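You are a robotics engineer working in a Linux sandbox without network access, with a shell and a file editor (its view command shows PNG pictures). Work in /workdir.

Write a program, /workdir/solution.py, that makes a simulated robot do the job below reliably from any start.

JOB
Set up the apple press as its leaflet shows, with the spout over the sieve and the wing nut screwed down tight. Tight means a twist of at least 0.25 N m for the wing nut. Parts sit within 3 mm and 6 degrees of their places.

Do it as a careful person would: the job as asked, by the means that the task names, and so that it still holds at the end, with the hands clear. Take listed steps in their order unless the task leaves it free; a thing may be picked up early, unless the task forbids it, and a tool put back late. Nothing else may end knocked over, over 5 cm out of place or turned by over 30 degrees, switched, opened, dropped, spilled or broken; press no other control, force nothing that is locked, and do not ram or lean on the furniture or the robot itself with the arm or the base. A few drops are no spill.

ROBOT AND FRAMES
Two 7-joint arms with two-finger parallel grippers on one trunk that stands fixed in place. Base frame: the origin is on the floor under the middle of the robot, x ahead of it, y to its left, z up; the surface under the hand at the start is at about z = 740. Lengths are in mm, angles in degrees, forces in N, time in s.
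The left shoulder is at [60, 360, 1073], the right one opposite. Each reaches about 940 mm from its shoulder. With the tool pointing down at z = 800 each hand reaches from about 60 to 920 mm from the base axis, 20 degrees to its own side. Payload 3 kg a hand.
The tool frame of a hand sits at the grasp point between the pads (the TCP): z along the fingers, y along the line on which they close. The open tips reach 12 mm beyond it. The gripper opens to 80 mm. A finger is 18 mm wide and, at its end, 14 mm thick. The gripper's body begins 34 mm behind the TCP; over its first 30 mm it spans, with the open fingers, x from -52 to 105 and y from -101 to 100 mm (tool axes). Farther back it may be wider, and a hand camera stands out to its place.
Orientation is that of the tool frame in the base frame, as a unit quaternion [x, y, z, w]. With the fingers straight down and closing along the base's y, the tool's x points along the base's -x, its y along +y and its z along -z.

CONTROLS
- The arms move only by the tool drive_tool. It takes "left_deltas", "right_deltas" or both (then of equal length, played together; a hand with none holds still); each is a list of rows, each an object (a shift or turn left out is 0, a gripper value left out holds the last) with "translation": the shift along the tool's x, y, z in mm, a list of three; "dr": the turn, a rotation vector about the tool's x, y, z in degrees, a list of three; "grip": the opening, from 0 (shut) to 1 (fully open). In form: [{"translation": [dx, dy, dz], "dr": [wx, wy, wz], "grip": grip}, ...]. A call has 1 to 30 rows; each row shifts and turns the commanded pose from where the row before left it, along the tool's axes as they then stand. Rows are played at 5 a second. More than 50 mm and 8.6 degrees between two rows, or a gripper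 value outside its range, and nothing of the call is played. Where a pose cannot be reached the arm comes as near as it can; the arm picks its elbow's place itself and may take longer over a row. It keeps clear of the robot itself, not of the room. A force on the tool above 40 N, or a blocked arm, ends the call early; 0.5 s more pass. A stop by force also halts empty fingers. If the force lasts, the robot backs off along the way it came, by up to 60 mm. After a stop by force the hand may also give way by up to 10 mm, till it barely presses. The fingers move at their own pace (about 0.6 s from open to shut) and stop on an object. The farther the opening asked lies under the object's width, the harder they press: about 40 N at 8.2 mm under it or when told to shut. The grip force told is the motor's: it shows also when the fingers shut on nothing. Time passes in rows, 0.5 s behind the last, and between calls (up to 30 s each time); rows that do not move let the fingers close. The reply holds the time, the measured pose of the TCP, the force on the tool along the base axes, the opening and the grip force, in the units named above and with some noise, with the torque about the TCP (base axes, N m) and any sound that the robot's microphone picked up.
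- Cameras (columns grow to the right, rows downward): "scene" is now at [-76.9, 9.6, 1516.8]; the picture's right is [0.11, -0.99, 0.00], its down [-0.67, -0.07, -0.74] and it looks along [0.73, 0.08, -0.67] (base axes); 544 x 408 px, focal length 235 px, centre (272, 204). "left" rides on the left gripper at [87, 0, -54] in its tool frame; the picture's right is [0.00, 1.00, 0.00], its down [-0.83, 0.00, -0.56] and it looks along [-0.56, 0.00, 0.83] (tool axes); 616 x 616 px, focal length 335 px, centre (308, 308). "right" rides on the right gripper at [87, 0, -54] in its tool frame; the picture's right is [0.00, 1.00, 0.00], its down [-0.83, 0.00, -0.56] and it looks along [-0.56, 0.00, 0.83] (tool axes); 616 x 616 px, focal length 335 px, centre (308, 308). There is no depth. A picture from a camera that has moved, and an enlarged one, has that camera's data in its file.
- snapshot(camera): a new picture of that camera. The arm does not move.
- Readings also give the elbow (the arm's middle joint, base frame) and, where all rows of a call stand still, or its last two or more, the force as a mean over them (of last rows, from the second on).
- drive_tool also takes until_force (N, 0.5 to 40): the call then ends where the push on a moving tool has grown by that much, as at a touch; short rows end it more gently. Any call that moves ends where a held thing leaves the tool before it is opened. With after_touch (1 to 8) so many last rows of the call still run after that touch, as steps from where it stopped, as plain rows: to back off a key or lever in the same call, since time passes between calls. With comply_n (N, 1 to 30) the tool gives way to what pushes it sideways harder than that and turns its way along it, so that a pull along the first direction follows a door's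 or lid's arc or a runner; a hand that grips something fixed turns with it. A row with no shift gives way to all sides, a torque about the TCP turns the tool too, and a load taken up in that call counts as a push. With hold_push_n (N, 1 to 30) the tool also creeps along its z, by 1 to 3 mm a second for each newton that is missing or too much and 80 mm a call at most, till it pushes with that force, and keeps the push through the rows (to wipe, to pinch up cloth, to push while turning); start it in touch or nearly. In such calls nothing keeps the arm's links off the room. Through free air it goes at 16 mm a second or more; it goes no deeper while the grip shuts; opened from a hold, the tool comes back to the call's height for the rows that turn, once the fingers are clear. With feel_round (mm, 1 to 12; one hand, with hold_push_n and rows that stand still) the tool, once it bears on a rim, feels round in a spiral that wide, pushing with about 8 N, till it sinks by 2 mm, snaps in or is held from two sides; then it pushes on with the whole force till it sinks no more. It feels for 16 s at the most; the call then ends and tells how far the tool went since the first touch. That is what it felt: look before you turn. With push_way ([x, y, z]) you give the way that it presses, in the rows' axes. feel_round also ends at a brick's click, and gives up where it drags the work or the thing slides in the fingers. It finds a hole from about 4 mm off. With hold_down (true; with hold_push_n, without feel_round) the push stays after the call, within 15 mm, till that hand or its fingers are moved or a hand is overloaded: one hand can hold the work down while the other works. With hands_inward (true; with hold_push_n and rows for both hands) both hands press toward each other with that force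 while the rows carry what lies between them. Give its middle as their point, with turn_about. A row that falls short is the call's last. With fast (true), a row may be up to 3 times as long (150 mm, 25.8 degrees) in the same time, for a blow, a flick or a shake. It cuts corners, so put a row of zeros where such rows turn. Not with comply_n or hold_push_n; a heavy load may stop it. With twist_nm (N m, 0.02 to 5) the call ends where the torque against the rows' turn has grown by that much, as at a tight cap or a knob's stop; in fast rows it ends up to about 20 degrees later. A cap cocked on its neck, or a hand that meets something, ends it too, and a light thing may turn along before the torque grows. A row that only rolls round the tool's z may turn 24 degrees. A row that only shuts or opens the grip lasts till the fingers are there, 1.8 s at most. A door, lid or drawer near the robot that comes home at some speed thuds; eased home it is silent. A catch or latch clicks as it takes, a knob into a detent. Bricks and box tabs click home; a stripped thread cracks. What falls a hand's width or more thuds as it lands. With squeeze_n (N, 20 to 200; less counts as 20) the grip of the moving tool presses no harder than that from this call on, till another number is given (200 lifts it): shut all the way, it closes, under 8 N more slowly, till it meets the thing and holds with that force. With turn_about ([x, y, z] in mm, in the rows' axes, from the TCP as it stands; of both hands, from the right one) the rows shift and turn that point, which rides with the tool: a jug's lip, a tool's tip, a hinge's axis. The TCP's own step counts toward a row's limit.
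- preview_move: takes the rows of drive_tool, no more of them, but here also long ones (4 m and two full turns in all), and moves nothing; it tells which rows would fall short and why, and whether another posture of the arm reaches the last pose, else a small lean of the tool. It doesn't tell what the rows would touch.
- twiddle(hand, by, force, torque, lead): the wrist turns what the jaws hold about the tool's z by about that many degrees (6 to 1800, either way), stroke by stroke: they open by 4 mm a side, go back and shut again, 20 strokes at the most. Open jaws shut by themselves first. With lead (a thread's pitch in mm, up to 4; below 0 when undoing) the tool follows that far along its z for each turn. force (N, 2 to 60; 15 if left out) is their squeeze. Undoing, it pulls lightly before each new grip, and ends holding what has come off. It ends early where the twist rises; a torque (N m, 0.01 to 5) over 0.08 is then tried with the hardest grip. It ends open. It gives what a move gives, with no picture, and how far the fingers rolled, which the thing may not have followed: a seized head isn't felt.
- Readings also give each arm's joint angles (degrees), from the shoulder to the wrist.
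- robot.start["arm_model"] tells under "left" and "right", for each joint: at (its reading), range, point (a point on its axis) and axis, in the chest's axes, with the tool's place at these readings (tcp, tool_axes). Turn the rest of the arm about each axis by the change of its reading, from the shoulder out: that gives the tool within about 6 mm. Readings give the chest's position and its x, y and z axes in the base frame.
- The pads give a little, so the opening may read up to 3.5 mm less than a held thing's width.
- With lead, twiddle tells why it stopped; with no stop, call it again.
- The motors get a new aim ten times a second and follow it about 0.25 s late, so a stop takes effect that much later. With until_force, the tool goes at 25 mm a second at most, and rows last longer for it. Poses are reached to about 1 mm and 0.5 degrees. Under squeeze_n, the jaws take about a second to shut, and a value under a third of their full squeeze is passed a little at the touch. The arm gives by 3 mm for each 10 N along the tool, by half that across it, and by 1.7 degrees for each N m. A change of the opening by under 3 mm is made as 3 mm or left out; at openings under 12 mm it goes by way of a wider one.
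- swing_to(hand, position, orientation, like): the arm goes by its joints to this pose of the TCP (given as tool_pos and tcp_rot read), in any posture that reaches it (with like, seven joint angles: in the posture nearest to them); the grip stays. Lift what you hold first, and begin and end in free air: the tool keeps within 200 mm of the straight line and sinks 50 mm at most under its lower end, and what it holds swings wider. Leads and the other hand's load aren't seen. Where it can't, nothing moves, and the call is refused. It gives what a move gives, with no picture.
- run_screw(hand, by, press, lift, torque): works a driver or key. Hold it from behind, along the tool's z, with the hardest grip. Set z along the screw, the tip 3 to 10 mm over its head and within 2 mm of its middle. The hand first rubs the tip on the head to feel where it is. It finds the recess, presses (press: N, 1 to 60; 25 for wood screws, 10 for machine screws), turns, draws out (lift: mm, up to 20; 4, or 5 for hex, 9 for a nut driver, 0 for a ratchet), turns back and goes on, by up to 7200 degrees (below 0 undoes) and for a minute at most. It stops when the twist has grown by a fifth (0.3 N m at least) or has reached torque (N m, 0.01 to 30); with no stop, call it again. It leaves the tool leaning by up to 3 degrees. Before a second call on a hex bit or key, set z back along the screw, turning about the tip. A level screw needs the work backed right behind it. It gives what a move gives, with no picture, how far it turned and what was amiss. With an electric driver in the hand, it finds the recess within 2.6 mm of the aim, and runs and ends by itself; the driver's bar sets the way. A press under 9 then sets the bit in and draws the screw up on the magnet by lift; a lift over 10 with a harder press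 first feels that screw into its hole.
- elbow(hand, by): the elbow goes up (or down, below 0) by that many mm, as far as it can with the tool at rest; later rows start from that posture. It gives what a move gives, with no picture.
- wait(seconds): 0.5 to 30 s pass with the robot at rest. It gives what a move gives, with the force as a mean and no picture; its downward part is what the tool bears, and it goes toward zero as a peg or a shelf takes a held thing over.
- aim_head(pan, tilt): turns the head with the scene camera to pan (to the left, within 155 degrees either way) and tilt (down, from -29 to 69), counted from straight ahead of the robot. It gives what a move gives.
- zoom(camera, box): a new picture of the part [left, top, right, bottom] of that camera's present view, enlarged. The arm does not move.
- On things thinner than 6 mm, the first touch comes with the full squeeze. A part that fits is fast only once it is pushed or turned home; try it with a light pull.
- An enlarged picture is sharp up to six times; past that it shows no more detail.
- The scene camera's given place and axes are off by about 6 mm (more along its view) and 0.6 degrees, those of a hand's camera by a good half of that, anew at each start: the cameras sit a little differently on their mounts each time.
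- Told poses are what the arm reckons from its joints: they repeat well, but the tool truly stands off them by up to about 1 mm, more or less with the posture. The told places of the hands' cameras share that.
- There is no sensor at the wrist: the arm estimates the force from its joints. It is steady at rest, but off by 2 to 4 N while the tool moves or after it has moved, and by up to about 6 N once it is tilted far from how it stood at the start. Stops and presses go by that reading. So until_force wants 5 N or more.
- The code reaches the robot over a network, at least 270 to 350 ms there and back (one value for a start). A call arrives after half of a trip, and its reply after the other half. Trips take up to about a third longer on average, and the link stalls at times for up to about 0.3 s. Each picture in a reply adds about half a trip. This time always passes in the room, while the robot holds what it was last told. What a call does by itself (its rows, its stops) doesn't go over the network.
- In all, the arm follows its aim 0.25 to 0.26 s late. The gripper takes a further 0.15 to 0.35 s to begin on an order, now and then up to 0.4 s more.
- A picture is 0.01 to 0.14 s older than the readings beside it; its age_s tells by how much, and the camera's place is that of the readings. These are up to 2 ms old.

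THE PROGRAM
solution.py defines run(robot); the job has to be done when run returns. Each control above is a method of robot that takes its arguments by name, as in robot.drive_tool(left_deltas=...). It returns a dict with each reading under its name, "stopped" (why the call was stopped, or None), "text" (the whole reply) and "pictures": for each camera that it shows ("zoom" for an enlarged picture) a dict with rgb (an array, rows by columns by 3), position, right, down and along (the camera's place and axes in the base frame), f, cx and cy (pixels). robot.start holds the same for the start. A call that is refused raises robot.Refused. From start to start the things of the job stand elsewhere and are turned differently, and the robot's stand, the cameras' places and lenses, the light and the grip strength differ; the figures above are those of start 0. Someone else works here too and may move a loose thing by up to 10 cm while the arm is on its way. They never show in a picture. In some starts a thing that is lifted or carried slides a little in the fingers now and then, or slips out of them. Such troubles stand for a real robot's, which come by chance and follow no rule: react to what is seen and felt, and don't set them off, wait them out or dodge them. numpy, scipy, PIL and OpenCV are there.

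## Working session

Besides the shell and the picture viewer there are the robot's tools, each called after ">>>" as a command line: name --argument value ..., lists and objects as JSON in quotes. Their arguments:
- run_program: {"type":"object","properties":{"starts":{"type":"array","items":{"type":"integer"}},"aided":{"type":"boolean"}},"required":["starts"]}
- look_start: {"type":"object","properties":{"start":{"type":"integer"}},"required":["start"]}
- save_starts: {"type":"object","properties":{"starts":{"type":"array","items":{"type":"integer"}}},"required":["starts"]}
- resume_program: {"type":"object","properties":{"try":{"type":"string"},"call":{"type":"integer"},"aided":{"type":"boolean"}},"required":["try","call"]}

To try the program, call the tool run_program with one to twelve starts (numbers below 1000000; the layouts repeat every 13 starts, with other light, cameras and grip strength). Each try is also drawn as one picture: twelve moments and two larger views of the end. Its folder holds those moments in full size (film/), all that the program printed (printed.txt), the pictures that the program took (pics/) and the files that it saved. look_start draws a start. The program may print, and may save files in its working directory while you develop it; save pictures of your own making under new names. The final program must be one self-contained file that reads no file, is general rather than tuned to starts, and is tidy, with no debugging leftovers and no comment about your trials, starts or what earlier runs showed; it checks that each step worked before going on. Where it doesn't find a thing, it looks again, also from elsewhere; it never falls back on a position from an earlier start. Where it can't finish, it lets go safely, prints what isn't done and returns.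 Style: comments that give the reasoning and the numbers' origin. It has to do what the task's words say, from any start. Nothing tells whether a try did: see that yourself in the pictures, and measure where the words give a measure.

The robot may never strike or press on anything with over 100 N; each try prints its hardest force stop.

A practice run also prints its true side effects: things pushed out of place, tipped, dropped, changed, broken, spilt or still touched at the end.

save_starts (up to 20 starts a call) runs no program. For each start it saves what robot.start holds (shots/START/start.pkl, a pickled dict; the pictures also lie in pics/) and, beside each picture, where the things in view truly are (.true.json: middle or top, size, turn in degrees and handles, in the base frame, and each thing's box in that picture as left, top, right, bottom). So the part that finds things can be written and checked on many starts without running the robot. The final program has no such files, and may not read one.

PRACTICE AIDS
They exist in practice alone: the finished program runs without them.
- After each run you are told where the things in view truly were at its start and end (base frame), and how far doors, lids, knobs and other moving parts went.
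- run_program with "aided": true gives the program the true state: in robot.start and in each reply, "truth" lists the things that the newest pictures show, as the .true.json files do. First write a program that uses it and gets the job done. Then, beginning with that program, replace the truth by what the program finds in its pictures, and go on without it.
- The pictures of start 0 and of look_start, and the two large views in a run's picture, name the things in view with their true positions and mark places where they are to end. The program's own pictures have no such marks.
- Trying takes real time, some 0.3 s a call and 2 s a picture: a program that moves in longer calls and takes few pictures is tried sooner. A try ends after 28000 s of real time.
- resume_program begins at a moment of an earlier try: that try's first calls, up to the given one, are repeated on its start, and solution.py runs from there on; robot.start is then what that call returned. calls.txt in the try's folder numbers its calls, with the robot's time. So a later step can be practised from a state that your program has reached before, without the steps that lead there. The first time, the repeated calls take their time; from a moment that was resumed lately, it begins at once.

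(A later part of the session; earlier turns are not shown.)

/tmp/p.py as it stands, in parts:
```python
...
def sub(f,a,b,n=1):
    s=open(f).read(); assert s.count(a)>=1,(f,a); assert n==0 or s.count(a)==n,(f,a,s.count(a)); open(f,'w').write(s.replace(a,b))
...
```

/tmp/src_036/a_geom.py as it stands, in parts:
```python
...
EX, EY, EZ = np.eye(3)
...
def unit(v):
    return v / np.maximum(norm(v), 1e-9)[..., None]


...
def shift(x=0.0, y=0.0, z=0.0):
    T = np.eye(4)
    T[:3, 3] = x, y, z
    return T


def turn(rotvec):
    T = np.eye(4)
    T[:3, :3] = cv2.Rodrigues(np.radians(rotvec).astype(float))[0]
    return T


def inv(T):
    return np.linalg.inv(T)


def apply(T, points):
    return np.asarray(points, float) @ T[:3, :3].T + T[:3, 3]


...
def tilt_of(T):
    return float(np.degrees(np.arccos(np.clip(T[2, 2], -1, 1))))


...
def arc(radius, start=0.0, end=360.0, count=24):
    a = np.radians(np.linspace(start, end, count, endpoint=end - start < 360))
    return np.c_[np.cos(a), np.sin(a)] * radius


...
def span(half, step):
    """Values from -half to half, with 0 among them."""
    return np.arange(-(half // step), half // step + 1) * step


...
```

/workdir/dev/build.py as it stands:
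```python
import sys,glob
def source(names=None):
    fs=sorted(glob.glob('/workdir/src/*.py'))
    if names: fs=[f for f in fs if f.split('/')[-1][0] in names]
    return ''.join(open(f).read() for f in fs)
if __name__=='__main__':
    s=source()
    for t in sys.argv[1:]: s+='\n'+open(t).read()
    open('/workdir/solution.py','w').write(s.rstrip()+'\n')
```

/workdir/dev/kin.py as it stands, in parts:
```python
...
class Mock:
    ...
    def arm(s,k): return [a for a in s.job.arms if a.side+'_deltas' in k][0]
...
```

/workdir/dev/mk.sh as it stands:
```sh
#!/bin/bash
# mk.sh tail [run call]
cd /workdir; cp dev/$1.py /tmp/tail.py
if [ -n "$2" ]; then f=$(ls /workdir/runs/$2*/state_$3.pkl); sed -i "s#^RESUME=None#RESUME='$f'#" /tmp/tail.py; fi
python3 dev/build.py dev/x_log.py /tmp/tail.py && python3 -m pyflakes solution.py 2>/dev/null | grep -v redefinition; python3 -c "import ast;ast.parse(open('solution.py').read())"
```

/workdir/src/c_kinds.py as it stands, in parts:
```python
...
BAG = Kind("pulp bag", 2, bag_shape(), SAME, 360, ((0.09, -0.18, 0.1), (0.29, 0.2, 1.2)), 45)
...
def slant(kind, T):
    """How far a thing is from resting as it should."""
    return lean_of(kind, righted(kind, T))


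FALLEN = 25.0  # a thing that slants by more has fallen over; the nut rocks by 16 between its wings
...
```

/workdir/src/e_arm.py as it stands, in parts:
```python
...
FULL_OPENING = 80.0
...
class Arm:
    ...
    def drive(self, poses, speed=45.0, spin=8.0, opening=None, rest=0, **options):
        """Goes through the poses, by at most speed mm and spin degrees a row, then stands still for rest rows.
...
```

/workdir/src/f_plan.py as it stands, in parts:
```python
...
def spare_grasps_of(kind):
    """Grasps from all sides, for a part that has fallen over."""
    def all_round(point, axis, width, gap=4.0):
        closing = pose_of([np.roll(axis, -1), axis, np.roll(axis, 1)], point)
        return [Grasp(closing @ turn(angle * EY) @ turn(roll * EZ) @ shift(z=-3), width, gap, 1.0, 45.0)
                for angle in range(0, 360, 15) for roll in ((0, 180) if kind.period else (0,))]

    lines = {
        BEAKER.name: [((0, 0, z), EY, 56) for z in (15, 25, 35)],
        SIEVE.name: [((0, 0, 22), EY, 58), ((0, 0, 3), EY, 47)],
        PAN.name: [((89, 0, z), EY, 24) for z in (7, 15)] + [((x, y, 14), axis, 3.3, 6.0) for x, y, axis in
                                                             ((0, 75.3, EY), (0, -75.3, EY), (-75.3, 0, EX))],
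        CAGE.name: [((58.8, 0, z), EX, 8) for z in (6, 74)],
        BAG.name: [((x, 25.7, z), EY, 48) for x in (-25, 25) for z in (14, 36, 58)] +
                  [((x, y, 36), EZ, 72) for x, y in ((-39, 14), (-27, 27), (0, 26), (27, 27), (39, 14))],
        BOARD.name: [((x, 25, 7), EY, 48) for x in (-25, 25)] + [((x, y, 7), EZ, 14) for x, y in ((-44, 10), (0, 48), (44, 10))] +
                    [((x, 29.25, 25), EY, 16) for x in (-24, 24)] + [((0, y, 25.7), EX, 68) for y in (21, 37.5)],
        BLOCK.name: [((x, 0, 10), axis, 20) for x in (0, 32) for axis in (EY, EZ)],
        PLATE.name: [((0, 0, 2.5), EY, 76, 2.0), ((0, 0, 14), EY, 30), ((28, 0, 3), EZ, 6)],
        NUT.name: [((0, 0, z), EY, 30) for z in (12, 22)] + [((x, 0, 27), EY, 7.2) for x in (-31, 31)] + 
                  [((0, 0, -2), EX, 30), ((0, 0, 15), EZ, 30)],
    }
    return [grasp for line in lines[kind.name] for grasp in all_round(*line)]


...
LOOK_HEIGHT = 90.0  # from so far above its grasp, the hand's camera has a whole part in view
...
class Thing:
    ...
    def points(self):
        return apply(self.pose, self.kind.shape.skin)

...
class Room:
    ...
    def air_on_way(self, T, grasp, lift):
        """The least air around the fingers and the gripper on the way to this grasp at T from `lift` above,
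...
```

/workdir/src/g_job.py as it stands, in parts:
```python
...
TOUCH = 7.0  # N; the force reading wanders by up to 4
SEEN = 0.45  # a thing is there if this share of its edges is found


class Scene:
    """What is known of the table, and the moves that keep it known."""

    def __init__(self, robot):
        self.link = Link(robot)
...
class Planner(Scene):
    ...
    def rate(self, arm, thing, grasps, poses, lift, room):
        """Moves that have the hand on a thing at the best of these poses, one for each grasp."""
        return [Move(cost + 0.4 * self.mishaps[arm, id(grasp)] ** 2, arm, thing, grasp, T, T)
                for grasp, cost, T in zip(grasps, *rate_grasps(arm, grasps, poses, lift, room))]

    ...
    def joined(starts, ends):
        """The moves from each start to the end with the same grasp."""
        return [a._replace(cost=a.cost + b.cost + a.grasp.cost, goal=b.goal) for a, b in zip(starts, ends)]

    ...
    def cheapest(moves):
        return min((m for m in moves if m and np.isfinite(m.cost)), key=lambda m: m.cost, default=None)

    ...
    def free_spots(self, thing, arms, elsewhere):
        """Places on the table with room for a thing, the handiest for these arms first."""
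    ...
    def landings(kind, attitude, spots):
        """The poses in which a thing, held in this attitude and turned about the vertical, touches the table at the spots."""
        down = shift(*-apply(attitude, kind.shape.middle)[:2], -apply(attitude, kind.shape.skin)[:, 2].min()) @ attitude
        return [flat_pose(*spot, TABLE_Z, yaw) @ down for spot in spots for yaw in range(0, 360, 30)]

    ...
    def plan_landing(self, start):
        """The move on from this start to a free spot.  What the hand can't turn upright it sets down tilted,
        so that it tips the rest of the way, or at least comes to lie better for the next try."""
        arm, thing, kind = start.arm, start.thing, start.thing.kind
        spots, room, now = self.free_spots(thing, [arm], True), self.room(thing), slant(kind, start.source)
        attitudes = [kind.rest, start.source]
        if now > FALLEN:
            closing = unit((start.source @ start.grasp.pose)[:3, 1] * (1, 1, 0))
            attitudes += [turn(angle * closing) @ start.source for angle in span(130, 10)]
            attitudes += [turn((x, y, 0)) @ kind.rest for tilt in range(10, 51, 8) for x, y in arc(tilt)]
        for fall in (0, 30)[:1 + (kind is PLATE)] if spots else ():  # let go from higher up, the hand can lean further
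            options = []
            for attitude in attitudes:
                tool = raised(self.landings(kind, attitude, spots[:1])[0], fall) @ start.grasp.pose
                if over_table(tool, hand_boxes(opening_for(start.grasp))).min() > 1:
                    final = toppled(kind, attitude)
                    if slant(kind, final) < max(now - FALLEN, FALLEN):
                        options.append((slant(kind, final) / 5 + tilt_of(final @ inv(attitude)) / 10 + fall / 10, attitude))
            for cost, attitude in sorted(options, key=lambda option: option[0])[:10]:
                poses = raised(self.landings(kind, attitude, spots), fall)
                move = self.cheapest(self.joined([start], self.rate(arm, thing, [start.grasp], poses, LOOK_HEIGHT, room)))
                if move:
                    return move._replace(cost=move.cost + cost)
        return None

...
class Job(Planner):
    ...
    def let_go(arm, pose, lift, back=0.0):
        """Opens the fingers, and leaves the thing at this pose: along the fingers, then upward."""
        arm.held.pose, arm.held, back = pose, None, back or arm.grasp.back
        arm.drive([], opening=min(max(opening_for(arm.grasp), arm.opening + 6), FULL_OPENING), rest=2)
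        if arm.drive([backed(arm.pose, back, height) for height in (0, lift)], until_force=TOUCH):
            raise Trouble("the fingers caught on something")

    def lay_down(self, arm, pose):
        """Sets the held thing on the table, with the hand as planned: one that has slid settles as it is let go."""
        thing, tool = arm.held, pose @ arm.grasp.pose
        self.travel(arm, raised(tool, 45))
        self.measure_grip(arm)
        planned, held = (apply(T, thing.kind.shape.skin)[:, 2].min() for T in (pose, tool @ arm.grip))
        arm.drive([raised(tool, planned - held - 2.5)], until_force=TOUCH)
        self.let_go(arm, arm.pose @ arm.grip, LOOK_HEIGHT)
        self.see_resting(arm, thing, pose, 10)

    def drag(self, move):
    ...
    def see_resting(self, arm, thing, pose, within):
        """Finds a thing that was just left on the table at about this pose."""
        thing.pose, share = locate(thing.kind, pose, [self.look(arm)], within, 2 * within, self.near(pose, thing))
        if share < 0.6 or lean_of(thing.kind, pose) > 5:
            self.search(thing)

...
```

```bash
cd /workdir; python3 dev/lg.py 039_start36 425 2000 0
```

```text
# 039_start36
434 == lay_down
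435 TROUBLE lay_down a pulp bag slipped out of the fingers
435 == recover
435 == search pulp bag
444 !! fallen pulp bag 0 (array([671.79,479.84,792.96]),33) 0.31 13s
444 !! fallen pulp bag 45.0 (array([682.94,484.47,765.12]),91) 0.9 22s
444 !! find_at pulp bag (array([682.94,484.47,765.12]),91)
457 !! confirm pulp bag (array([682.71,484.45,765.61]),89,array([-0. ,1. ,0.01])) truth ([682.0,484.0,766.0],90)
457 !! verdict pulp bag False [-422.6 80. -93.8] -68.1 89.4
457 == inspect
 verdict sieve True [-0.5 0.7 1. ] 0.0 0.8
 verdict drip pan True [-0.4 -0.3 -0.8] 0.2 0.1
 verdict cage True [-1.2 0.6 0. ] 1.0 0.2
 verdict pulp bag True [ 0.3 0.4 -0.1] -1.7 0.6
470 == take pulp bag left g435 cost=5.8 from [698.52 452.4 738.77] yaw -154 to [538.38 279.73 773.59] yaw -55 cpu=57
477 == lay_down
 483 fit bag share=0.14 d=[ 1.77 -0.63 0. 0. -0. -0.21] at=[545.54 258.2 773.59] yaw=-38.9 tilt=42.0
483 == search pulp bag
492 !! fallen pulp bag 0 (array([613.75,302.77,793.34]),54) 0.36 13s
492 !! fallen pulp bag 45.0 (array([627.53,297.23,766.14]),90) 0.99 21s
492 !! find_at pulp bag (array([627.53,297.23,766.14]),90)
505 !! confirm pulp bag (array([627.89,297.39,765.23]),90,array([ 0.16,-0.99,0.01])) truth ([627.0,297.0,765.0],90)
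505 == take pulp bag left g556 cost=5.7 from [600.76 321.74 791.08] yaw -125 to [775.62 505.03 775.11] yaw -30 cpu=105
512 == lay_down
 518 fit bag share=0.23 d=[-0.28 -1.4 -0. 0. 0. 2.78] at=[775.97 496.82 775.11] yaw=-40.7 tilt=42.0
518 == search pulp bag
527 !! fallen pulp bag 0 (array([811.01,568.66,786.16]),24) 0.26 11s
527 !! fallen pulp bag 45.0 (array([815.65,580.33,765.66]),92) 0.95 17s
527 !! find_at pulp bag (array([815.65,580.33,765.66]),92)
540 !! confirm pulp bag (array([816.01,580.3 ,765.57]),89,array([-0.16,-0.99,0.01])) truth ([816.0,580.0,765.0],90)
540 == take pulp bag left g354 cost=5.5 from [817.96 543.85 791.35] yaw -3 to [642.45 600.03 769.35] yaw 85 cpu=140
547 == lay_down
 553 fit bag share=0.13 d=[ 0.43 2.27 0. 0. -0. 2.4 ] at=[639.49 590.63 769.35] yaw=79.6 tilt=34.0
553 == search pulp bag
564 !! fallen pulp bag 0 (array([563.56,592.98,795.74]),32) 0.23 11s
564 !! fallen pulp bag 45.0 (array([559.66,600.61,766.48]),91) 0.95 17s
564 !! find_at pulp bag (array([559.66,600.61,766.48]),91)
577 !! confirm pulp bag (array([559.76,600.82,765.84]),90,array([ 0.01,-1. ,-0. ])) truth ([560.0,600.0,765.0],90)
577 == take pulp bag left g359 cost=6.3 from [595.08 594.53 792.48] yaw 80 to [680.09 318.48 775.11] yaw 180 cpu=179
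584 == lay_down
 590 fit bag share=0.28 d=[ 0.43 -0.41 0. -0. 0. -0.26] at=[677.05 335.84 775.11] yaw=-160.8 tilt=42.0
590 == search pulp bag
599 !! fallen pulp bag 0 (array([684.42,240.55,789.65]),50) 0.0 12s
599 !! fallen pulp bag 45.0 (array([684.34,237.39,765.79]),91) 0.91 19s
599 !! find_at pulp bag (array([684.34,237.39,765.79]),91)
612 !! confirm pulp bag (array([684.11,237.4 ,766.62]),90,array([ 0.17,-0.99,-0.01])) truth ([684.0,237.0,765.0],90)
612 == take pulp bag left g557 cost=5.6 from [700.15 269.73 792.97] yaw 161 to [628.09 585.52 775.11] yaw 0 cpu=222
619 == lay_down
620 TROUBLE lay_down a pulp bag slipped out of the fingers
620 == recover
620 == search pulp bag
629 !! fallen pulp bag 0 (array([694.48,278.34,771.5 ]),57) 0.0 10s
629 !! fallen pulp bag 45.0 (array([689.64,283.97,766.02]),92) 0.89 16s
629 !! find_at pulp bag (array([689.64,283.97,766.02]),92)
642 !! confirm pulp bag (array([689.42,283.65,765.62]),90,array([ 0.16,-0.99,-0. ])) truth ([689.0,283.0,765.0],90)
642 !! verdict pulp bag False [-221.9 72.1 -93.8] -138.5 90.3
642 == inspect
 verdict sieve True [-0.5 0.7 1.2] -0.0 0.5
 verdict drip pan True [-0.4 -0.3 -0.6] 0.1 0.3
 verdict cage True [-1.1 0.7 0.1] 1.0 0.2
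 verdict pulp bag True [0.5 0.4 0.1] -1.6 0.5
655 == take pulp bag left g559 cost=5.7 from [717.52 306.33 791.94] yaw 136 to [615.97 573.55 769.35] yaw 5 cpu=260
662 == lay_down
 668 fit bag share=0.14 d=[ 0.8 -0.26 -0. -0. -0. 1.26] at=[626.26 579.97 769.35] yaw=9.6 tilt=34.0
668 == search pulp bag
677 !! fallen pulp bag 0 (array([625.16,652.33,785.14]),5) 0.24 10s
677 !! fallen pulp bag 45.0 (array([619.85,658.43,765.89]),93) 0.93 16s
677 !! find_at pulp bag (array([619.85,658.43,765.89]),93)
690 !! confirm pulp bag (array([620.32,658.37,765.12]),90,array([-0.15,-0.99,0.01])) truth ([620.0,658.0,765.0],90)
690 == take pulp bag left g356 cost=5.6 from [628.98 622.98 791. ] yaw 7 to [720.38 421.03 775.11] yaw 30 cpu=297
697 == lay_down
 703 fit bag share=0.06 d=[ 0.74 -0.19 0. -0. -0. 2.94] at=[726.66 420.42 775.11] yaw=53.9 tilt=42.0
703 == search pulp bag
713 !! fallen pulp bag 0 (array([674.12,489.63,781.66]),37) 0.27 11s
713 !! fallen pulp bag 45.0 (array([676.65,494.59,765.57]),91) 0.93 18s
713 !! find_at pulp bag (array([676.65,494.59,765.57]),91)
726 !! confirm pulp bag (array([676.74,494.72,765.12]),90,array([ 0.15,-0.99,-0. ])) truth ([676.0,494.0,765.0],90)
726 == take pulp bag left g556 cost=6.2 from [675.64 458.53 791.32] yaw 4 to [586.1 625.11 775.11] yaw 30 cpu=337
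733 == lay_down
 739 fit bag share=0.29 d=[-0.05 -1.03 -0. 0. 0. 2.14] at=[594.43 630.27 775.11] yaw=53.1 tilt=42.0
739 == search pulp bag
749 !! fallen pulp bag 0 (array([524.84,683. ,795.26]),29) 0.23 12s
749 !! fallen pulp bag 45.0 (array([545.19,699.34,766.29]),91) 0.9 21s
749 !! find_at pulp bag (array([545.19,699.34,766.29]),91)
762 !! confirm pulp bag (array([545.11,700.26,765.25]),90,array([-0.16,-0.99,0. ])) truth ([545.0,699.0,765.0],90)
762 == take pulp bag left g357 cost=5.7 from [576.37 681.86 791.36] yaw 53 to [727.62 394.97 775.11] yaw -150 cpu=382
769 == lay_down
770 TROUBLE lay_down a pulp bag slipped out of the fingers
770 == recover
770 == search pulp bag
779 !! fallen pulp bag 0 (array([571.06,554.26,775.79]),47) 0.0 11s
779 !! fallen pulp bag 45.0 (array([575.32,551.26,765.98]),89) 0.89 17s
779 !! find_at pulp bag (array([575.32,551.26,765.98]),89)
792 !! confirm pulp bag (array([575.33,551.66,765.47]),91,array([-0.16,-0.99,-0.01])) truth ([575.0,551.0,765.0],90)
792 !! verdict pulp bag False [-497.5 -22.2 -93.9] -178.7 90.6
792 == inspect
 verdict sieve True [-0.5 0.8 1.2] 0.0 0.9
 verdict drip pan True [-0.1 0.2 -0.4] 0.5 0.3
805 !! verdict cage False [-0.1 -3. 0.2] 0.2 0.1
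805 == search cage
814 !! find_at cage (array([607.29,52.26,863.83]),0)
827 !! confirm cage (array([607.58,52.18,863.33]),0,array([-0.,0.,1.])) truth ([607.0,52.0,863.0],0)
827 !! verdict cage False [ 0.1 -3. -0.1] 0.3 0.1
827 == take cage right g0 cost=1.0 from [607.6 52.25 823.33] yaw 22 to [ 536. -572. 740.] yaw 90 cpu=428
835 == lay_down
842 == take pulp bag left g45 cost=1.2 from [607.01 54.58 823.41] yaw 92 to [669.24 269.07 740. ] yaw 30 cpu=434
850 == lay_down
851 TROUBLE lay_down a pulp bag slipped out of the fingers
851 == recover
851 == search pulp bag
860 !! find_at pulp bag (array([642.6 ,245.02,776.02]),0)
873 !! confirm pulp bag (array([642.51,244.89,776.08]),0,array([0.,0.,1.])) truth ([642.0,245.0,776.0],0)
873 == inspect
 verdict sieve True [-0.3 0.8 1.4] 0.0 0.5
 verdict drip pan True [-0.2 0.3 -0.1] 0.6 0.3
886 == take cage right g0 cost=1.4 from [ 538.26 -571.88 739.97] yaw 73 to [606.67 55.42 823.35] yaw -158 cpu=442
895 == put [606.67 55.42 823.35] -157.9
 verdict cage True [-0.7 0.6 0.4] 0.2 0.2
905 == done one
905 == end cpu 442
```

```bash
cd /workdir && sed -n 1,111p src/b_shapes.py; cat dev/kinfall.py dev/dry.py
```

```text
# ======================================================================================
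# The things.  All sizes were measured in enlarged pictures of the hand cameras.
# Each part's origin is on its bottom, on the line where the spindle will be.
# ======================================================================================
TABLE_Z = 740.0
TIP_Z = 266.0  # the spindle's tip above the table
RING_X = -102.8  # the beaker's ring; the stand's x axis runs from it to the spindle


def stand_shape():
    s = Shape().solid(rectangle(-150, 90, -85, 85), 0, 18).solid(arc(45), 18, 73).solid(arc(57.75), 73.2, 80)
    s.solid(arc(6, count=8), 80, TIP_Z).rod(6, 100, 190, step=5)
    for p, q, normal in (((-134, -83), (74, -83), -EY), ((-134, 83), (74, 83), EY),
                         ((-148, -69), (-148, 69), -EX), ((88, -69), (88, 69), EX)):
        s.line((*p, 16), (*q, 16), EZ, normal, 2, step=6).line((*p, 5.6), (*q, 5.6), -EZ, normal, 2, step=9)
    s.circle(57.75, 80, step=4).circle(57.75, 73.2, up=-1, step=6)
    ring = dict(T=shift(RING_X), step=5)
    s.circle(28.75, 23.2, out=-1, **ring).circle(32, 23.2, **ring)
    return s.circle(32, 18, up=-1, **ring).circle(28.75, 18, up=-1, out=-1, **ring)


def beaker_shape():
    s = Shape().tube(25.7, 28, 0, 50).solid(arc(26), 0, 3.5).circle(28, 50).circle(25.7, 50, out=-1).circle(28, 3.5, step=5)
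    s.rod(28, 4, 46, step=8)
    s.solids = []  # glass hides nothing
    return s


def sieve_shape():
    s = Shape().tube(21, 29, 17.5, 27).solid(arc(23.5), 0, 17.5).rod(23.5, 2, 12)
    return s.circle(29, 25.8).circle(29, 17.5, up=-1).circle(21, 24.7, out=-1).circle(23.5, 0, up=-1, step=5)


def pan_shape():
    """The spout points along x."""
    s = Shape().tube(73.5, 76.7, 0, 20.8, 9, 351, 20).solid(arc(75), 0, 3.2).solid(arc(9, count=12), 0, 22.4)
    wall = dict(start=12, end=348, step=5)
    s.circle(76.9, 20.5, rounding=1.5, **wall).circle(73.4, 20.8, out=-1, **wall)
    s.circle(76.6, 0, up=-1, rounding=1.2, **wall).circle(73.4, 3.1, up=-1, out=-1, **wall)
    s.circle(9.2, 22.5, rounding=1.2).circle(6.2, 22.4, out=-1, step=2).circle(9.2, 3.1, up=-1, step=2).rod(9.2, 5, 21, step=4)
    s.solid(rectangle(74, 98.5, -12, 12), 0, 3.2).line((98, -12, 0.3), (98, 12, 0.3), -EZ, EX, step=1.5)
    for sign in (1, -1):
        s.solid(rectangle(74, 98.5, sign * 10.5 - 1.5, sign * 10.5 + 1.5), 0, 21)
        for y, outward in ((sign * 12, sign * EY), (sign * 9, -sign * EY)):
            s.line((77, y, 21), (98.5, y, 21), EZ, outward, step=2).line((98.5, y, 3), (98.5, y, 21), EX, outward, step=2)
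        s.line((77, sign * 12, 0.6), (98.5, sign * 12, 0.6), -EZ, sign * EY)
    lug = np.array([(64.3, 3), (73.5, 3), (73.5, 13), (67.3, 13), (64.3, 6.5)])
    for angle in (45, 135, 225, 315):  # the lugs that centre the cage
        s.slab(lug, -4, 4, 0, turn(angle * EZ) @ turn(90 * EX), step=2)
    return s


def cage_shape():
    s = Shape()
    for angle in range(0, 360, 18):
        s.slab(rectangle(55, 62, -7.7, 7.7), 0, 80, 1.0, turn(angle * EZ), bottom=False, step=4)
    # The slats' upright edges lie too close together to tell apart; their tops and the hoops remain.
    s.edges = s.edges[np.abs(s.edges[:, 5]) < 0.5]
    for z in (8.5, 19, 60.5, 72):
        radial = np.c_[arc(1.0, count=50), np.zeros(50)]
        s.edge(63.4 * radial + z * EZ, np.cross(EZ, radial), radial, radial)
    return s


def bag_shape():
    """Half a round, bulging along y.  The cloth has lumps of a millimetre, so the exact place comes from
    the red zigzag seam on top."""
    s = Shape().tube(13, 52.5, 0, 72, 2, 178, 8).rod(52.3, 5, 67, 4, 9, 171)
    s.solids = Shape().tube(15, 49.5, 3, 69, 6, 174, 6).solids
    for z, up in ((72, 1), (0, -1)):
        s.circle(52.2, z, up, 1, 5, 12, 168, step=4).circle(12, z, up, -1, 5, 50, 130, step=2)
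        for sign in (1, -1):
            s.line((sign * 17, 7, z - 5 * up), (sign * 46, 7, z - 5 * up), up * EZ, -EY, 5, step=4)
    for sign in (1, -1):
        s.line((sign * 46.7, 6.7, 5), (sign * 46.7, 6.7, 67), sign * EX, -EY, 5, step=4)
    seam = np.c_[arc(1.0, 22.5, 157.5, 24) * np.tile([[34], [30]], (12, 1)), np.full(24, 72)]
    for p, q in zip(seam, seam[1:]):
        s.line(p, q, EZ, EZ, step=1.5, drawn=True)
    return s


def board_shape():
    """Half a round, bulging along y, with a batten on top."""
    s = Shape().tube(7.5, 53.8, 0, 14, 1, 179, 8).slab(rectangle(-34, 34, 21.2, 37.3), 10, 32, 1.8, bottom=False)
    s.circle(53.8, 13.7, start=5, end=175).circle(53.8, 0, up=-1, start=5, end=175, step=5)
    s.circle(7.1, 13.7, out=-1, start=20, end=160, step=2)
    for sign in (1, -1):
        s.line((sign * 9, 0.9, 13.7), (sign * 53, 0.9, 13.7), EZ, -EY).line((sign * 9, 1.2, 0), (sign * 53, 1.2, 0), -EZ, -EY)
    return s


def block_shape():
    return Shape().slab(rectangle(-42, 42, -10, 10), 0, 20, 1.35, step=2.5)


def plate_shape():
    s = Shape().solid(arc(38), 0, 5).solid(arc(15, count=16), 0, 18.5).solid(arc(13.5, count=16), 0, 20)
    s.circle(38, 5).circle(36, 7, step=6).circle(38, 0, up=-1).circle(15.8, 18.9, step=2)
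    return s.circle(6.6, 20, out=-1, step=1.5)


def nut_shape():
    """The wings spread along x."""
    s = Shape().solid(arc(15, count=16), 0, 30).circle(14.7, 0, up=-1, step=2).circle(13.8, 29.8, step=2).rod(15, 0, 7)
    wing = np.array([(14, 6.9), (40, 16), (40, 40), (26.2, 40), (14, 29.1)])
    for angle in (0, 180):
        s.slab(wing, -3.6, 3.6, 1.0, turn(angle * EZ) @ turn(90 * EX), step=2.5)
    s.edges = s.edges[(norm(s.edges[:, :2]) > 16.5) | (s.edges[:, 12] != 1.0)]  # the wings' roots are in the hub
    return s


# kinfall.py count kinds...
__name__='x'; exec(open('/workdir/dev/kin.py').read())
for name in sys.argv[2:]:
    kind=KINDS[name]; k=[s.kind for s in STEPS].index(kind); tally=Counter()
    for n in range(int(sys.argv[1])):
        job=make(n); rng=np.random.default_rng(n+100*k)
        for s in STEPS[:k]:
            t=[t for t in job.loose() if t.kind is s.kind][0]; t.pose=job.stand.pose@s.place; job.built.append(t)
        thing=[t for t in job.loose() if t.kind is kind][0]; tree=cKDTree(job.room(thing).points[:,:2]); a,b=thing.middle,job.stand.middle; room=job.room()
        for _ in range(300):
            R=np.eye(4); R[:3,:3]=Rotation.random(random_state=rng).as_matrix(); T=righted(kind,toppled(kind,toppled(kind,R)))
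            if lean_of(kind,T)<22: continue
            spot=(a+(b-a)*rng.uniform(0,.7))[:2]+rng.normal(0,50,2)
            thing.pose=job.landings(kind,T,[spot])[rng.integers(12)]
            if tree.query(thing.points[::5,:2])[0].min()>12 and room.inside_edge(thing.points[::9]).min()>0: break
        else: print(name,n,'none'); continue
        job.plan_fetch=lambda:None
        first=f"{lean_of(kind,thing.pose):.0f} y{thing.pose[2,1]:.1f} d{min(norm((thing.middle-a.shoulder)[:2]) for a in job.arms):.0f}"; res='many'; t=time.time()
        for _ in range(7):
            try: job.advance()
            except Trouble as e: res='FAIL '+str(e); break
            if thing in job.built: res='ok'; break
        tally[res]+=1; print(name,n,first,res,f'{time.time()-t:.0f}s',*[o for o in job.out if 'trueup' not in o],flush=True)
# dry.py run:state ...   plays the planner on from a saved state, until one more step is built
__name__='x'; exec(open('/workdir/dev/kin.py').read())
ALLK={k.name:k for k in (STAND,)+PARTS}
def dry_state(path):
    st=pickle.load(open(path,'rb')); robot=Mock(st['start']); job=Dry(robot); robot.job=job; job.out=[]
    job.things=[Thing(ALLK[n],T) for n,T in st['things']]; job.built=[job.things[k] for k in st['built']]
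    job.stand=job.things[0]; job.top,job.clutter=st['top'],st['clutter']
    for a in job.arms: a.stand=job.stand.pose; a.drive([a.home])
    return job
for arg in sys.argv[1:]:
    r,n=arg.split(':'); job=dry_state(glob.glob(f'/workdir/runs/{r}*/state_{n}.pkl')[0]); k=len(job.built); t=time.time(); res='many'
    for _ in range(6):
        try: job.advance()
        except Trouble as e:
            job.out.append(str(e)[:20])
            if len(job.out)>2 and job.out[-1]==job.out[-2] or any(a.held for a in job.arms): res='FAIL '+str(e); break
        if len(job.built)>k: res='ok'; break
    print(arg,res,f'{time.time()-t:.0f}s',*job.out,flush=True)
```

```bash
cd /workdir && for r in runs/0{2,3}*; do n=$(basename $r); if [ -f $r/log.txt ] && ! grep -q '== DROP' $r/log.txt; then grep -B1 -A0 'TROUBLE.*slipped' $r/log.txt | grep -v '^--' | paste - - | sed -E 's/ F=.*TROUBLE/ /' | sed "s/^/$n /" | cut -c1-170; fi; done | grep -v '^039'
```

```text
024_start43   83 t=188 drive l n=1 {'until_force': 14.0} p=[644.2, 333.8, 784.3]  take a drip pan slipped out of the fingers
024_start45   53 t=126 drive r n=11  p=[447.3, 158.0, 854.8]  put a beaker slipped out of the fingers
024_start46  171 t=454 drive l n=5 {'until_force': 7.0} p=[546.8, 52.4, 941.1]  put a drip pan slipped out of the fingers
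034_start26  260 t=700 drive r n=25  p=[779.4, -146.9, 855.8]  put a block slipped out of the fingers
034_start28  122 t=319 drive l n=30  p=[634.2, 231.5, 1041.2]  put a pulp bag slipped out of the fingers
034_start32   53 t=130 drive r n=29  p=[520.2, 102.3, 907.6]  put a beaker slipped out of the fingers
034_start32  193 t=541 drive l n=27  p=[841.2, 272.4, 931.9]  put a pulp bag slipped out of the fingers
034_start32  219 t=637 drive l n=1 {'until_force': 14.0} p=[857.1, 354.5, 805.7]  take a pulp bag slipped out of the fingers
034_start32  320 t=962 drive l n=1 {'until_force': 14.0} p=[620.3, 550.7, 820.2]  take a pulp bag slipped out of the fingers
034_start32  375 t=1104 drive l n=1 {'until_force': 14.0} p=[620.1, 543.5, 818.7]  take a pulp bag slipped out of the fingers
034_start32  400 t=1168 drive l n=1 {'until_force': 14.0} p=[619.0, 541.4, 818.2]  take a pulp bag slipped out of the fingers
036_start28   88 t=212 drive r n=21  p=[648.6, 119.1, 920.3]  put a drip pan slipped out of the fingers
036_start28  235 t=623 drive r n=30  p=[695.4, -252.2, 924.0]  put a half-moon board slipped out of the fingers
036_start28  382 t=988 drive l n=1 {'until_force': 14.0} p=[533.7, 421.3, 788.1]  take a wing nut slipped out of the fingers
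036_start32   72 t=175 drive l n=3 {'until_force': 7.0} p=[521.8, 103.0, 844.0]  put a sieve slipped out of the fingers
036_start32  416 t=1104 drive l n=26  p=[592.5, 222.5, 1017.4]  put a wing nut slipped out of the fingers
```

```bash
cd /workdir && python3 dev/lg.py 039_start36 655 805 2 | grep -v 'err\|fit\|wait\|fallen' | cut -c1-130 | head -120
```

```text
# 039_start36
 verdict sieve True [-0.5 0.7 1.2] -0.0 0.5
 verdict drip pan True [-0.4 -0.3 -0.6] 0.1 0.3
 verdict cage True [-1.1 0.7 0.1] 1.0 0.2
 verdict pulp bag True [0.5 0.4 0.1] -1.6 0.5
655 == take pulp bag left g559 cost=5.7 from [717.52 306.33 791.94] yaw 136 to [615.97 573.55 769.35] yaw 5 cpu=260
 656 t=1829 l n=26 p=[642.8,328.7,914.3] F=[-2.3,-1.1,-0.1] o=80.0
 658 t=1836 l n=4 u p=[660.1,310.4,789.0] F=[-0.6,-0.4,0.4] o=80.0
 659 t=1837 l n=1 u p=[663.6,309.8,787.9] F=[-2.0,-0.1,-0.8] o=80.0
 660 t=1839 l n=1 p=[663.2,310.2,787.6] F=[-1.9,-0.8,-1.9] o=71.8
 662 t=1841 l n=1 {'until_force': 14.0} p=[662.6,310.4,816.6] F=[-1.9,-1.0,-4.2] o=71.8
662 == lay_down
 663 t=1847 l n=23 p=[640.3,602.1,855.1] F=[-1.5,-1.6,-3.5] o=71.8
 665 t=1850 l n=2 u p=[640.1,602.3,808.3] F=[-1.4,-0.9,-5.0] o=71.8
 666 t=1851 l n=2 p=[640.0,602.4,808.5] F=[-1.8,-1.4,-0.6] o=80.0
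 667 t=1858 l n=3 u p=[666.5,575.0,923.6] F=[-0.9,-2.4,-2.2] o=80.0
668 == search pulp bag
 669 t=1862 l n=17 p=[539.3,677.5,1035.1] F=[-0.3,-3.0,-0.1] o=80.0
 671 t=1866 l n=12 p=[527.8,577.9,1033.2] F=[-2.1,-1.7,-1.3] o=80.0
 673 t=1870 l n=12 p=[611.4,524.0,1034.2] F=[-1.1,-1.3,-1.4] o=80.0
 675 t=1877 l n=30 p=[577.5,592.8,1046.3] F=[-0.5,-1.5,-2.6] o=80.0
 676 t=1879 l n=5 p=[573.2,600.0,1047.3] F=[-0.8,-1.0,-0.8] o=80.0
677 !! find_at pulp bag (array([619.85,658.43,765.89]),93)
 678 t=1912 l n=19 p=[546.0,714.8,1033.4] F=[-1.2,-3.7,-1.5] o=80.0
 681 t=1917 l n=12 p=[537.0,614.4,1035.0] F=[-2.0,-2.6,-1.9] o=80.0
 684 t=1922 l n=12 p=[625.1,564.7,1033.9] F=[-2.9,-2.6,-1.8] o=80.0
 687 t=1930 l n=30 p=[587.5,632.2,1046.3] F=[-0.3,-0.7,0.1] o=80.0
 688 t=1932 l n=5 p=[583.6,638.7,1046.9] F=[-1.2,-0.9,-0.9] o=80.0
690 !! confirm pulp bag (array([620.32,658.37,765.12]),90,array([-0.15,-0.99,0.01])) truth ([620.0,658.0,765.0],90)
690 == take pulp bag left g356 cost=5.6 from [628.98 622.98 791. ] yaw 7 to [720.38 421.03 775.11] yaw 30 cpu=297
 691 t=1948 l n=25 p=[566.7,651.5,918.7] F=[-1.5,-1.6,0.1] o=80.0
 693 t=1955 l n=4 u p=[583.4,652.7,789.2] F=[-1.0,-1.0,-0.7] o=80.0
 694 t=1956 l n=1 u p=[583.3,653.8,786.8] F=[-1.8,-1.1,-1.8] o=80.0
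 695 t=1957 l n=1 p=[583.3,653.7,786.8] F=[-1.8,-0.8,-2.1] o=71.8
 697 t=1960 l n=1 {'until_force': 14.0} p=[583.3,653.5,816.2] F=[-2.4,-0.4,-4.1] o=71.8
697 == lay_down
 698 t=1964 l n=15 p=[708.7,427.0,874.3] F=[-0.2,-1.0,-4.3] o=71.8
 700 t=1967 l n=2 u p=[709.6,427.9,827.2] F=[-0.3,-0.6,-4.0] o=71.8
 701 t=1968 l n=2 p=[709.6,427.9,827.3] F=[-1.1,-0.4,-0.5] o=80.0
 702 t=1975 l n=4 u p=[714.2,385.9,932.2] F=[-0.7,0.0,-2.2] o=80.0
703 == search pulp bag
 704 t=1978 l n=12 p=[668.3,533.0,1035.3] F=[-1.2,-1.1,-2.5] o=80.0
 706 t=1982 l n=12 p=[627.1,441.7,1033.5] F=[-1.4,-1.1,-2.1] o=80.0
 708 t=1986 l n=12 p=[692.2,366.1,1034.4] F=[-0.9,-1.1,-1.5] o=80.0
 709 t=1987 elbow l n=0 {'hand': 'left','by': 22.529200928925093} p=[692.3,366.5,1034.1] F=[-1.6,-0.2,-1.8] o=80.0
 711 t=1995 l n=30 p=[679.1,441.8,1046.4] F=[-1.0,-1.8,-1.3] o=80.0
 712 t=1997 l n=5 p=[678.2,449.5,1047.2] F=[-1.4,-0.4,-1.5] o=80.0
713 !! find_at pulp bag (array([676.65,494.59,765.57]),91)
 714 t=2032 l n=19 p=[620.4,568.8,1033.8] F=[-0.2,-2.5,-0.4] o=80.0
 717 t=2037 l n=12 p=[585.4,474.5,1033.8] F=[-1.0,-0.7,-0.5] o=80.0
 720 t=2042 l n=12 p=[656.3,403.5,1034.4] F=[-1.3,-1.7,-2.0] o=80.0
 723 t=2050 l n=30 p=[637.3,477.5,1046.3] F=[-0.7,-1.1,-2.3] o=80.0
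 724 t=2052 l n=5 p=[635.5,485.3,1046.7] F=[-0.5,-0.7,-0.6] o=80.0
726 !! confirm pulp bag (array([676.74,494.72,765.12]),90,array([ 0.15,-0.99,-0. ])) truth ([676.0,494.0,765.0],90)
726 == take pulp bag left g556 cost=6.2 from [675.64 458.53 791.32] yaw 4 to [586.1 625.11 775.11] yaw 30 cpu=337
 727 t=2069 l n=25 p=[730.9,499.1,917.8] F=[-2.3,-2.2,-0.4] o=80.0
 729 t=2075 l n=4 u p=[716.3,497.9,790.0] F=[-0.8,-1.0,-0.8] o=80.0
 730 t=2076 l n=1 u p=[714.9,497.6,785.9] F=[-0.7,-2.3,-0.4] o=80.0
 731 t=2078 l n=1 p=[714.9,497.6,785.6] F=[-0.5,-2.7,-2.0] o=71.8
 733 t=2080 l n=1 {'until_force': 14.0} p=[714.8,497.7,815.6] F=[-2.5,-1.2,-4.2] o=71.8
733 == lay_down
 734 t=2085 l n=18 p=[585.8,638.2,873.6] F=[-0.4,-2.4,-4.6] o=71.8
 736 t=2088 l n=2 u p=[585.3,638.3,826.7] F=[-0.5,-1.7,-3.9] o=71.8
 737 t=2089 l n=2 p=[585.3,638.3,826.8] F=[-0.3,-1.7,-0.7] o=80.0
 738 t=2096 l n=4 u p=[619.7,612.2,931.9] F=[-0.4,-3.3,-2.4] o=80.0
739 == search pulp bag
 740 t=2101 l n=22 p=[483.8,682.5,1034.4] F=[-0.7,-1.5,-1.1] o=80.0
 742 t=2105 l n=12 p=[476.1,583.3,1034.1] F=[-0.8,-1.1,-1.7] o=80.0
 744 t=2109 l n=12 p=[564.1,533.5,1034.2] F=[-1.3,-1.4,-1.5] o=80.0
 746 t=2116 l n=30 p=[526.5,599.7,1045.7] F=[-0.1,-2.7,-2.4] o=80.0
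 747 t=2118 l n=5 p=[522.9,607.4,1046.7] F=[-1.0,-1.2,-1.4] o=80.0
 748 t=2120 elbow l n=0 {'hand': 'left','by': 20.072586808997357} p=[522.5,606.9,1047.2] F=[-1.4,-1.2,-3.2] o=80.0
749 !! find_at pulp bag (array([545.19,699.34,766.29]),91)
 750 t=2155 l n=19 p=[463.6,745.9,1033.4] F=[-1.5,-1.7,-1.7] o=80.0
 753 t=2160 l n=12 p=[469.3,646.0,1033.9] F=[-2.7,-2.0,-1.3] o=80.0
 756 t=2165 l n=12 p=[561.3,607.5,1034.9] F=[-1.4,-1.7,-1.1] o=80.0
 759 t=2173 l n=30 p=[515.7,668.7,1046.4] F=[-0.2,-1.2,-1.5] o=80.0
 760 t=2175 l n=5 p=[511.5,675.1,1047.1] F=[0.1,-0.3,0.3] o=80.0
762 !! confirm pulp bag (array([545.11,700.26,765.25]),90,array([-0.16,-0.99,0. ])) truth ([545.0,699.0,765.0],90)
762 == take pulp bag left g357 cost=5.7 from [576.37 681.86 791.36] yaw 53 to [727.62 394.97 775.11] yaw -150 cpu=382
 763 t=2188 l n=7 p=[513.1,657.6,917.9] F=[-0.7,-1.0,-1.9] o=80.0
 765 t=2194 l n=4 u p=[521.4,667.9,789.8] F=[-0.8,-1.5,-0.7] o=80.0
 766 t=2195 l n=1 u p=[522.7,668.8,787.1] F=[-1.5,-2.1,-0.1] o=80.0
 767 t=2197 l n=1 p=[522.2,668.8,786.8] F=[-1.8,-0.6,-1.4] o=71.8
 769 t=2200 l n=1 {'until_force': 14.0} p=[522.6,668.4,816.6] F=[-1.5,-2.1,-2.7] o=71.8
769 == lay_down
 770 t=2203 l n=21 p=[641.0,515.1,848.2] F=[-0.5,-2.5,0.5] o=0.0 STOP11 the held thing left t 
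770 TROUBLE lay_down a pulp bag slipped out of the fingers
770 == recover
770 == search pulp bag
 771 t=2206 l n=9 p=[554.5,598.6,1033.9] F=[0.0,-2.6,-0.5] o=0.0
 773 t=2209 l n=12 p=[526.7,502.5,1034.5] F=[-2.3,-1.7,-0.9] o=0.0
 775 t=2213 l n=12 p=[603.3,436.1,1034.1] F=[-1.7,-1.5,0.0] o=0.0
 777 t=2220 l n=30 p=[579.4,510.0,1046.0] F=[-1.2,-0.6,-0.8] o=0.0
 778 t=2222 l n=5 p=[577.3,517.5,1047.2] F=[-1.4,-1.0,-0.9] o=0.0
779 !! find_at pulp bag (array([575.32,551.26,765.98]),89)
 780 t=2257 l n=19 p=[508.7,616.7,1033.8] F=[-1.2,-2.6,-0.3] o=0.0
 783 t=2262 l n=12 p=[487.2,519.4,1034.2] F=[-1.5,-2.7,-1.1] o=0.0
 786 t=2267 l n=12 p=[567.8,458.1,1034.4] F=[-1.1,-2.0,-0.4] o=0.0
 789 t=2276 l n=30 p=[539.4,528.9,1045.8] F=[-1.5,-1.7,-1.5] o=0.0
 790 t=2278 l n=5 p=[536.5,536.9,1047.0] F=[-0.6,-2.5,-0.6] o=0.0
792 !! confirm pulp bag (array([575.33,551.66,765.47]),91,array([-0.16,-0.99,-0.01])) truth ([575.0,551.0,765.0],90)
792 !! verdict pulp bag False [-497.5 -22.2 -93.9] -178.7 90.6
792 == inspect
 793 t=2286 l n=14 p=[614.2,148.0,1124.8] F=[-1.9,-1.8,-1.7] o=0.0
 796 t=2291 l n=12 p=[525.7,100.6,1124.1] F=[-2.0,-2.2,-1.3] o=0.0
 799 t=2296 l n=12 p=[531.7,0.9,1124.5] F=[-1.0,-2.3,-0.7] o=0.0
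 802 t=2305 l n=30 p=[567.0,67.9,1136.8] F=[-0.7,-1.0,-0.9] o=0.0
 803 t=2306 l n=5 p=[570.7,74.8,1137.5] F=[-1.2,-1.4,-1.6] o=0.0
 verdict sieve True [-0.5 0.8 1.2] 0.0 0.9
 verdict drip pan True [-0.1 0.2 -0.4] 0.5 0.3
805 !! verdict cage False [-0.1 -3. 0.2] 0.2 0.1
805 == search cage
```

```bash
cd /workdir/src && cat > /tmp/e1.py <<'EOF'
import sys; sys.path.insert(0,'/workdir/dev')
from p import *
sub('f_plan.py','''                  [((x, y, 36), EZ, 72) for x, y in ((-39, 14), (-27, 27), (0, 26), (27, 27), (39, 14))],
''','''                  [((0, y, 36), EZ, 72) for y in (22, 38)],
''')
sub('g_job.py','''        arm, thing, kind = start.arm, start.thing, start.thing.kind
        spots, room, now = self.free_spots(thing, [arm], True), self.room(thing), slant(kind, start.source)
        attitudes = [kind.rest, start.source]
        if now > FALLEN:
            closing = unit((start.source @ start.grasp.pose)[:3, 1] * (1, 1, 0))
            attitudes += [turn(angle * closing) @ start.source for angle in span(130, 10)]
            attitudes += [turn((x, y, 0)) @ kind.rest for tilt in range(10, 51, 8) for x, y in arc(tilt)]
''','''        arm, thing, kind = start.arm, start.thing, start.thing.kind
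        spots, room, now = self.free_spots(thing, [arm], True), self.room(thing), slant(kind, start.source)
        if by_its_ends(thing, start.grasp):
            # It is set on the edge of its bottom, and the hand needs room to go on from there: see stand_up.
            poses = [T for T in self.landings(BAG, turn(-np.sign(start.grasp.pose[1, 2]) * BAG_TILT * EX), spots)
                     if room.air_on_way(shift(*-90 * T[:2, 2]) @ T @ start.grasp.pose, start.grasp, LOOK_HEIGHT)]
            return poses and self.cheapest(self.joined([start], self.rate(arm, thing, [start.grasp], poses, LOOK_HEIGHT, room)))
        attitudes = [kind.rest, start.source]
        if now > FALLEN:
            closing = unit((start.source @ start.grasp.pose)[:3, 1] * (1, 1, 0))
            attitudes += [turn(angle * closing) @ start.source for angle in span(130, 10)]
            attitudes += [turn((x, y, 0)) @ kind.rest for tilt in range(10, 51, 8) for x, y in arc(tilt)]
''')
sub('g_job.py','''SEEN = 0.45  # a thing is there if this share of its edges is found
''','''SEEN = 0.45  # a thing is there if this share of its edges is found
BAG_TILT = 50.0  # a bag that is held by its ends can be brought so near to upright before the gripper's body is down


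def by_its_ends(thing, grasp):
    return thing.kind is BAG and abs(grasp.pose[2, 1]) > 0.9
''')
sub('g_job.py','''        self.let_go(arm, arm.pose @ arm.grip, LOOK_HEIGHT)
        self.see_resting(arm, thing, pose, 10)
''','''        if by_its_ends(thing, arm.grasp) and tilt_of(pose) < BAG_TILT + 5:
            pose = self.stand_up(arm)
            self.let_go(arm, pose, LOOK_HEIGHT)
        else:
            self.let_go(arm, arm.pose @ arm.grip, LOOK_HEIGHT)
        self.see_resting(arm, thing, pose, 10)

    @staticmethod
    def stand_up(arm):
        """A bag that stands on the edge of its bottom would fall back, as it balances at a tilt of about 33 degrees.
        The fingers open, and the upper one draws it on round that edge.  Returns the pose that the bag is left in."""
        bag = Thing(BAG, arm.pose @ arm.grip)
        arm.drive([], opening=FULL_OPENING, rest=2)
        edge = shift(*bag.points[bag.points[:, 2].argmin()])
        tip = max(apply(arm.pose, [(0, side * FULL_OPENING / 2, 12) for side in (1, -1)]), key=lambda point: point[2])
        axis = unit(np.cross(bag.pose[:3, 2], EZ))
        turns = [edge @ turn(angle * axis) @ inv(edge) for angle in np.linspace(0, tilt_of(bag.pose), 9)]
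        # The fingertip rises a little off its circle, so that it never wedges the bag against the table.
        arm.drive([shift(*apply(T, tip) - tip + 0.3 * k * EZ) @ arm.pose for k, T in enumerate(turns)], until_force=2 * TOUCH)
        return turns[-1] @ bag.pose
''')
EOF
python3 /tmp/e1.py; cd ..; cat dev/kin.py | head -80
```

```text
# kinematic dry run of the planner: kin.py first last [random]
exec(open('/workdir/dev/common.py').read())
class Mock:
    def __init__(s,start): s.start=start; s.job=None; s.rows=0
    def arm(s,k): return [a for a in s.job.arms if a.side+'_deltas' in k][0]
    def drive_tool(s,**k):
        a=s.arm(k); T=a.pose; q7=a.reading('joint angles')[6]; o=a.opening; P=[]
        for r in k[a.side+'_deltas']:
            T=T@shift(*r.get('translation',(0,0,0)))@turn(np.array(r.get('dr',(0,0,0)),float)); P.append(T); o=r['grip']*80 if 'grip' in r else o; s.rows+=1
        if o==0 and s.job.move: o=s.job.move.grasp.width
        q,st=a.chain.postures(np.array(P)); q[:,6]=np.unwrap(np.r_[q7,q[:,6]],period=360)[1:]
        stop='touch' if s.job.move and not s.job.move.grasp.width and 'until_force' in k and len(P)==1 else None
        return {a.side+'_tool_pos':T[:3,3],a.side+'_tcp_rot':Rotation.from_matrix(T[:3,:3]).as_quat(),a.side+'_opening':o,a.side+'_joint angles':q[-1],'stopped':stop}
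Arm.raise_elbow=Arm.regain_posture=lambda s:None
def locate(kind,T,*a,**k): return T,1.0
class Dry(Job):
    def look(s,arm): return None
    def measure_grip(s,*a): return True
    def measured(s,thing,views): return thing.pose if not s.checks or s.checks<4 or thing.kind is not BAG else thing.pose
    def look_around(s,*a): return s.arms[0],[]
    def true_up(s):
        s.checks=0; m=s.cheapest(m for hand in s.arms for m in s.departures(hand,s.built[-2])); s.out.append(f'trueup {m and round(m.cost,1)}')
    def search(s,thing):
        if lean_of(thing.kind,thing.pose)>1:
            m=thing.middle; T=righted(thing.kind,toppled(thing.kind,thing.pose)); s.out.append(f'->{lean_of(thing.kind,T):.0f}')
            if lean_of(thing.kind,T)<4: T=flat_pose(0,0,0,yaw_of(T@inv(thing.kind.rest)))@thing.kind.rest
            thing.pose=s.landings(thing.kind,T,[m[:2]])[0]
        return s.arms[0]
    def inspect(s): pass
    def screw(s): s.tight=True
    def plan(s,step):
        t=time.time(); m,final=super().plan(step); t=time.time()-t
        if len(s.out)>14: raise KeyboardInterrupt
        if any(v>7 for v in s.mishaps.values()): s.out.append('noroute%d'%sum(v>7 for v in s.mishaps.values()))
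        if m and (not final or m.cost>4): s.out.append(f"{'' if final else 'aside-' if m.grasp.width else 'drag-'}{m.thing.kind.name.split()[-1]}@{len(s.built)}:{m.arm.side[0]}{m.cost:.1f}/{m.grasp.cost:.1f}"+(f"({t:.0f}s)" if t>6 else ''))
        return m,final
def make(n,random=False):
    f=SURVEYS[n%13]; truth,log,start=pickle.load(open(f,'rb')); robot=Mock(start); job=Dry(robot); robot.job=job; job.out=[]
    job.top,job.clutter=pickle.load(open(f[:-4]+'_clutter.pkl','rb'))
    tp=true_poses(truth); job.things=[Thing(KINDS[k],T) for k,T in sorted(tp,key=lambda e:e[0]!='stand')]; job.stand=job.things[0]
    job.layout=int(f.split('start')[1].split('/')[0])%13
    for a in job.arms: a.stand=job.stand.pose; a.drive([a.home])
    if random:
        rng=np.random.default_rng(n); inside=ndimage.distance_transform_edt(np.pad(job.top,1))[1:-1,1:-1]*CELL
        for t in job.things[1:]*2:
            tree=cKDTree(job.room(t).points[:,:2]); c=t.middle; old=t.pose
            for _ in range(60):
                t.pose=shift(*c[:2]+rng.uniform(-130,130,2))@turn(rng.uniform(0,360)*EZ)@shift(*-c[:2])@old; p=t.points[::7,:2]
                ij=np.clip(((p-(AREA[0][0],AREA[1][0]))/CELL).astype(int),0,np.array(inside.shape)-1)
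                far=780 if t.kind in(BEAKER,SIEVE,PLATE) else 900
                if tree.query(p)[0].min()>28 and inside[tuple(ij.T)].min()>15 and min(norm((t.middle-a.shoulder)[:2]) for a in job.arms)<far and t.middle[0]>490: break
            else: t.pose=old
    return job
if __name__=='__main__':
    import builtins
    for n in range(int(sys.argv[1]),int(sys.argv[2])):
        job=make(n,len(sys.argv)>3); t=time.time(); msgs=Counter(); print=lambda s:msgs.update([f"{len(job.built)}{s[14:]}"])
        try: job.assemble(); res='ok'
        except (Trouble,KeyboardInterrupt) as e:
            res='FAIL '+' '.join(f"{t.middle[:2].round()} d{min(norm((t.middle-a.shoulder)[:2]) for a in job.arms):.0f} r{wrap(yaw_of(t.pose)-heading(t.middle-min(job.arms,key=lambda a:norm(t.middle-a.shoulder)).shoulder)):.0f}" for t in job.loose() if t.kind is STEPS[len(job.built)].kind)
        builtins.print(n,f'L{job.layout}',res,f"{time.time()-t:.0f}s rows {job.link.robot.rows}",*job.out[:9],dict(msgs) or '',flush=True)
```

```bash
cd /workdir && export OMP_NUM_THREADS=1; (timeout 500 python3 dev/kinfall.py 26 'pulp bag' > /tmp/kb.txt 2>&1 &) ; timeout 400 python3 dev/dry.py 037_start36:425 037_start36:461 037_start37:302; sleep 120; cat /tmp/kb.txt
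```

```text
037_start36:425 ok 4s aside-bag@5:l3.0/1.0
037_start36:461 ok 4s aside-bag@5:l1.4/1.0
037_start37:302 ok 6s aside-bag@5:r3.3/1.0
Traceback (most recent call last):
  File "/workdir/dev/kinfall.py", line 4, in <module>
    kind=KINDS[name]; k=[s.kind for s in STEPS].index(kind); tally=Counter()
         ~~~~~^^^^^^
KeyError: 'pulp bag'
```

```bash
cd /workdir && export OMP_NUM_THREADS=1; grep -n KINDS dev/common.py | head -3; (timeout 900 python3 dev/kinfall.py 26 bag > /tmp/kb.txt 2>&1 &) ; bash dev/mk.sh x_one 037_start36 425
```

```text
33:KINDS=dict(stand=STAND,pan=PAN,cage=CAGE,bag=BAG,board=BOARD,block=BLOCK,plate=PLATE,nut=NUT,sieve=SIEVE,beaker=BEAKER)
35:    d=min((difference(T,X) for n,X in tp if KINDS[n] is kind),key=lambda d:norm(d[:3])); 
```

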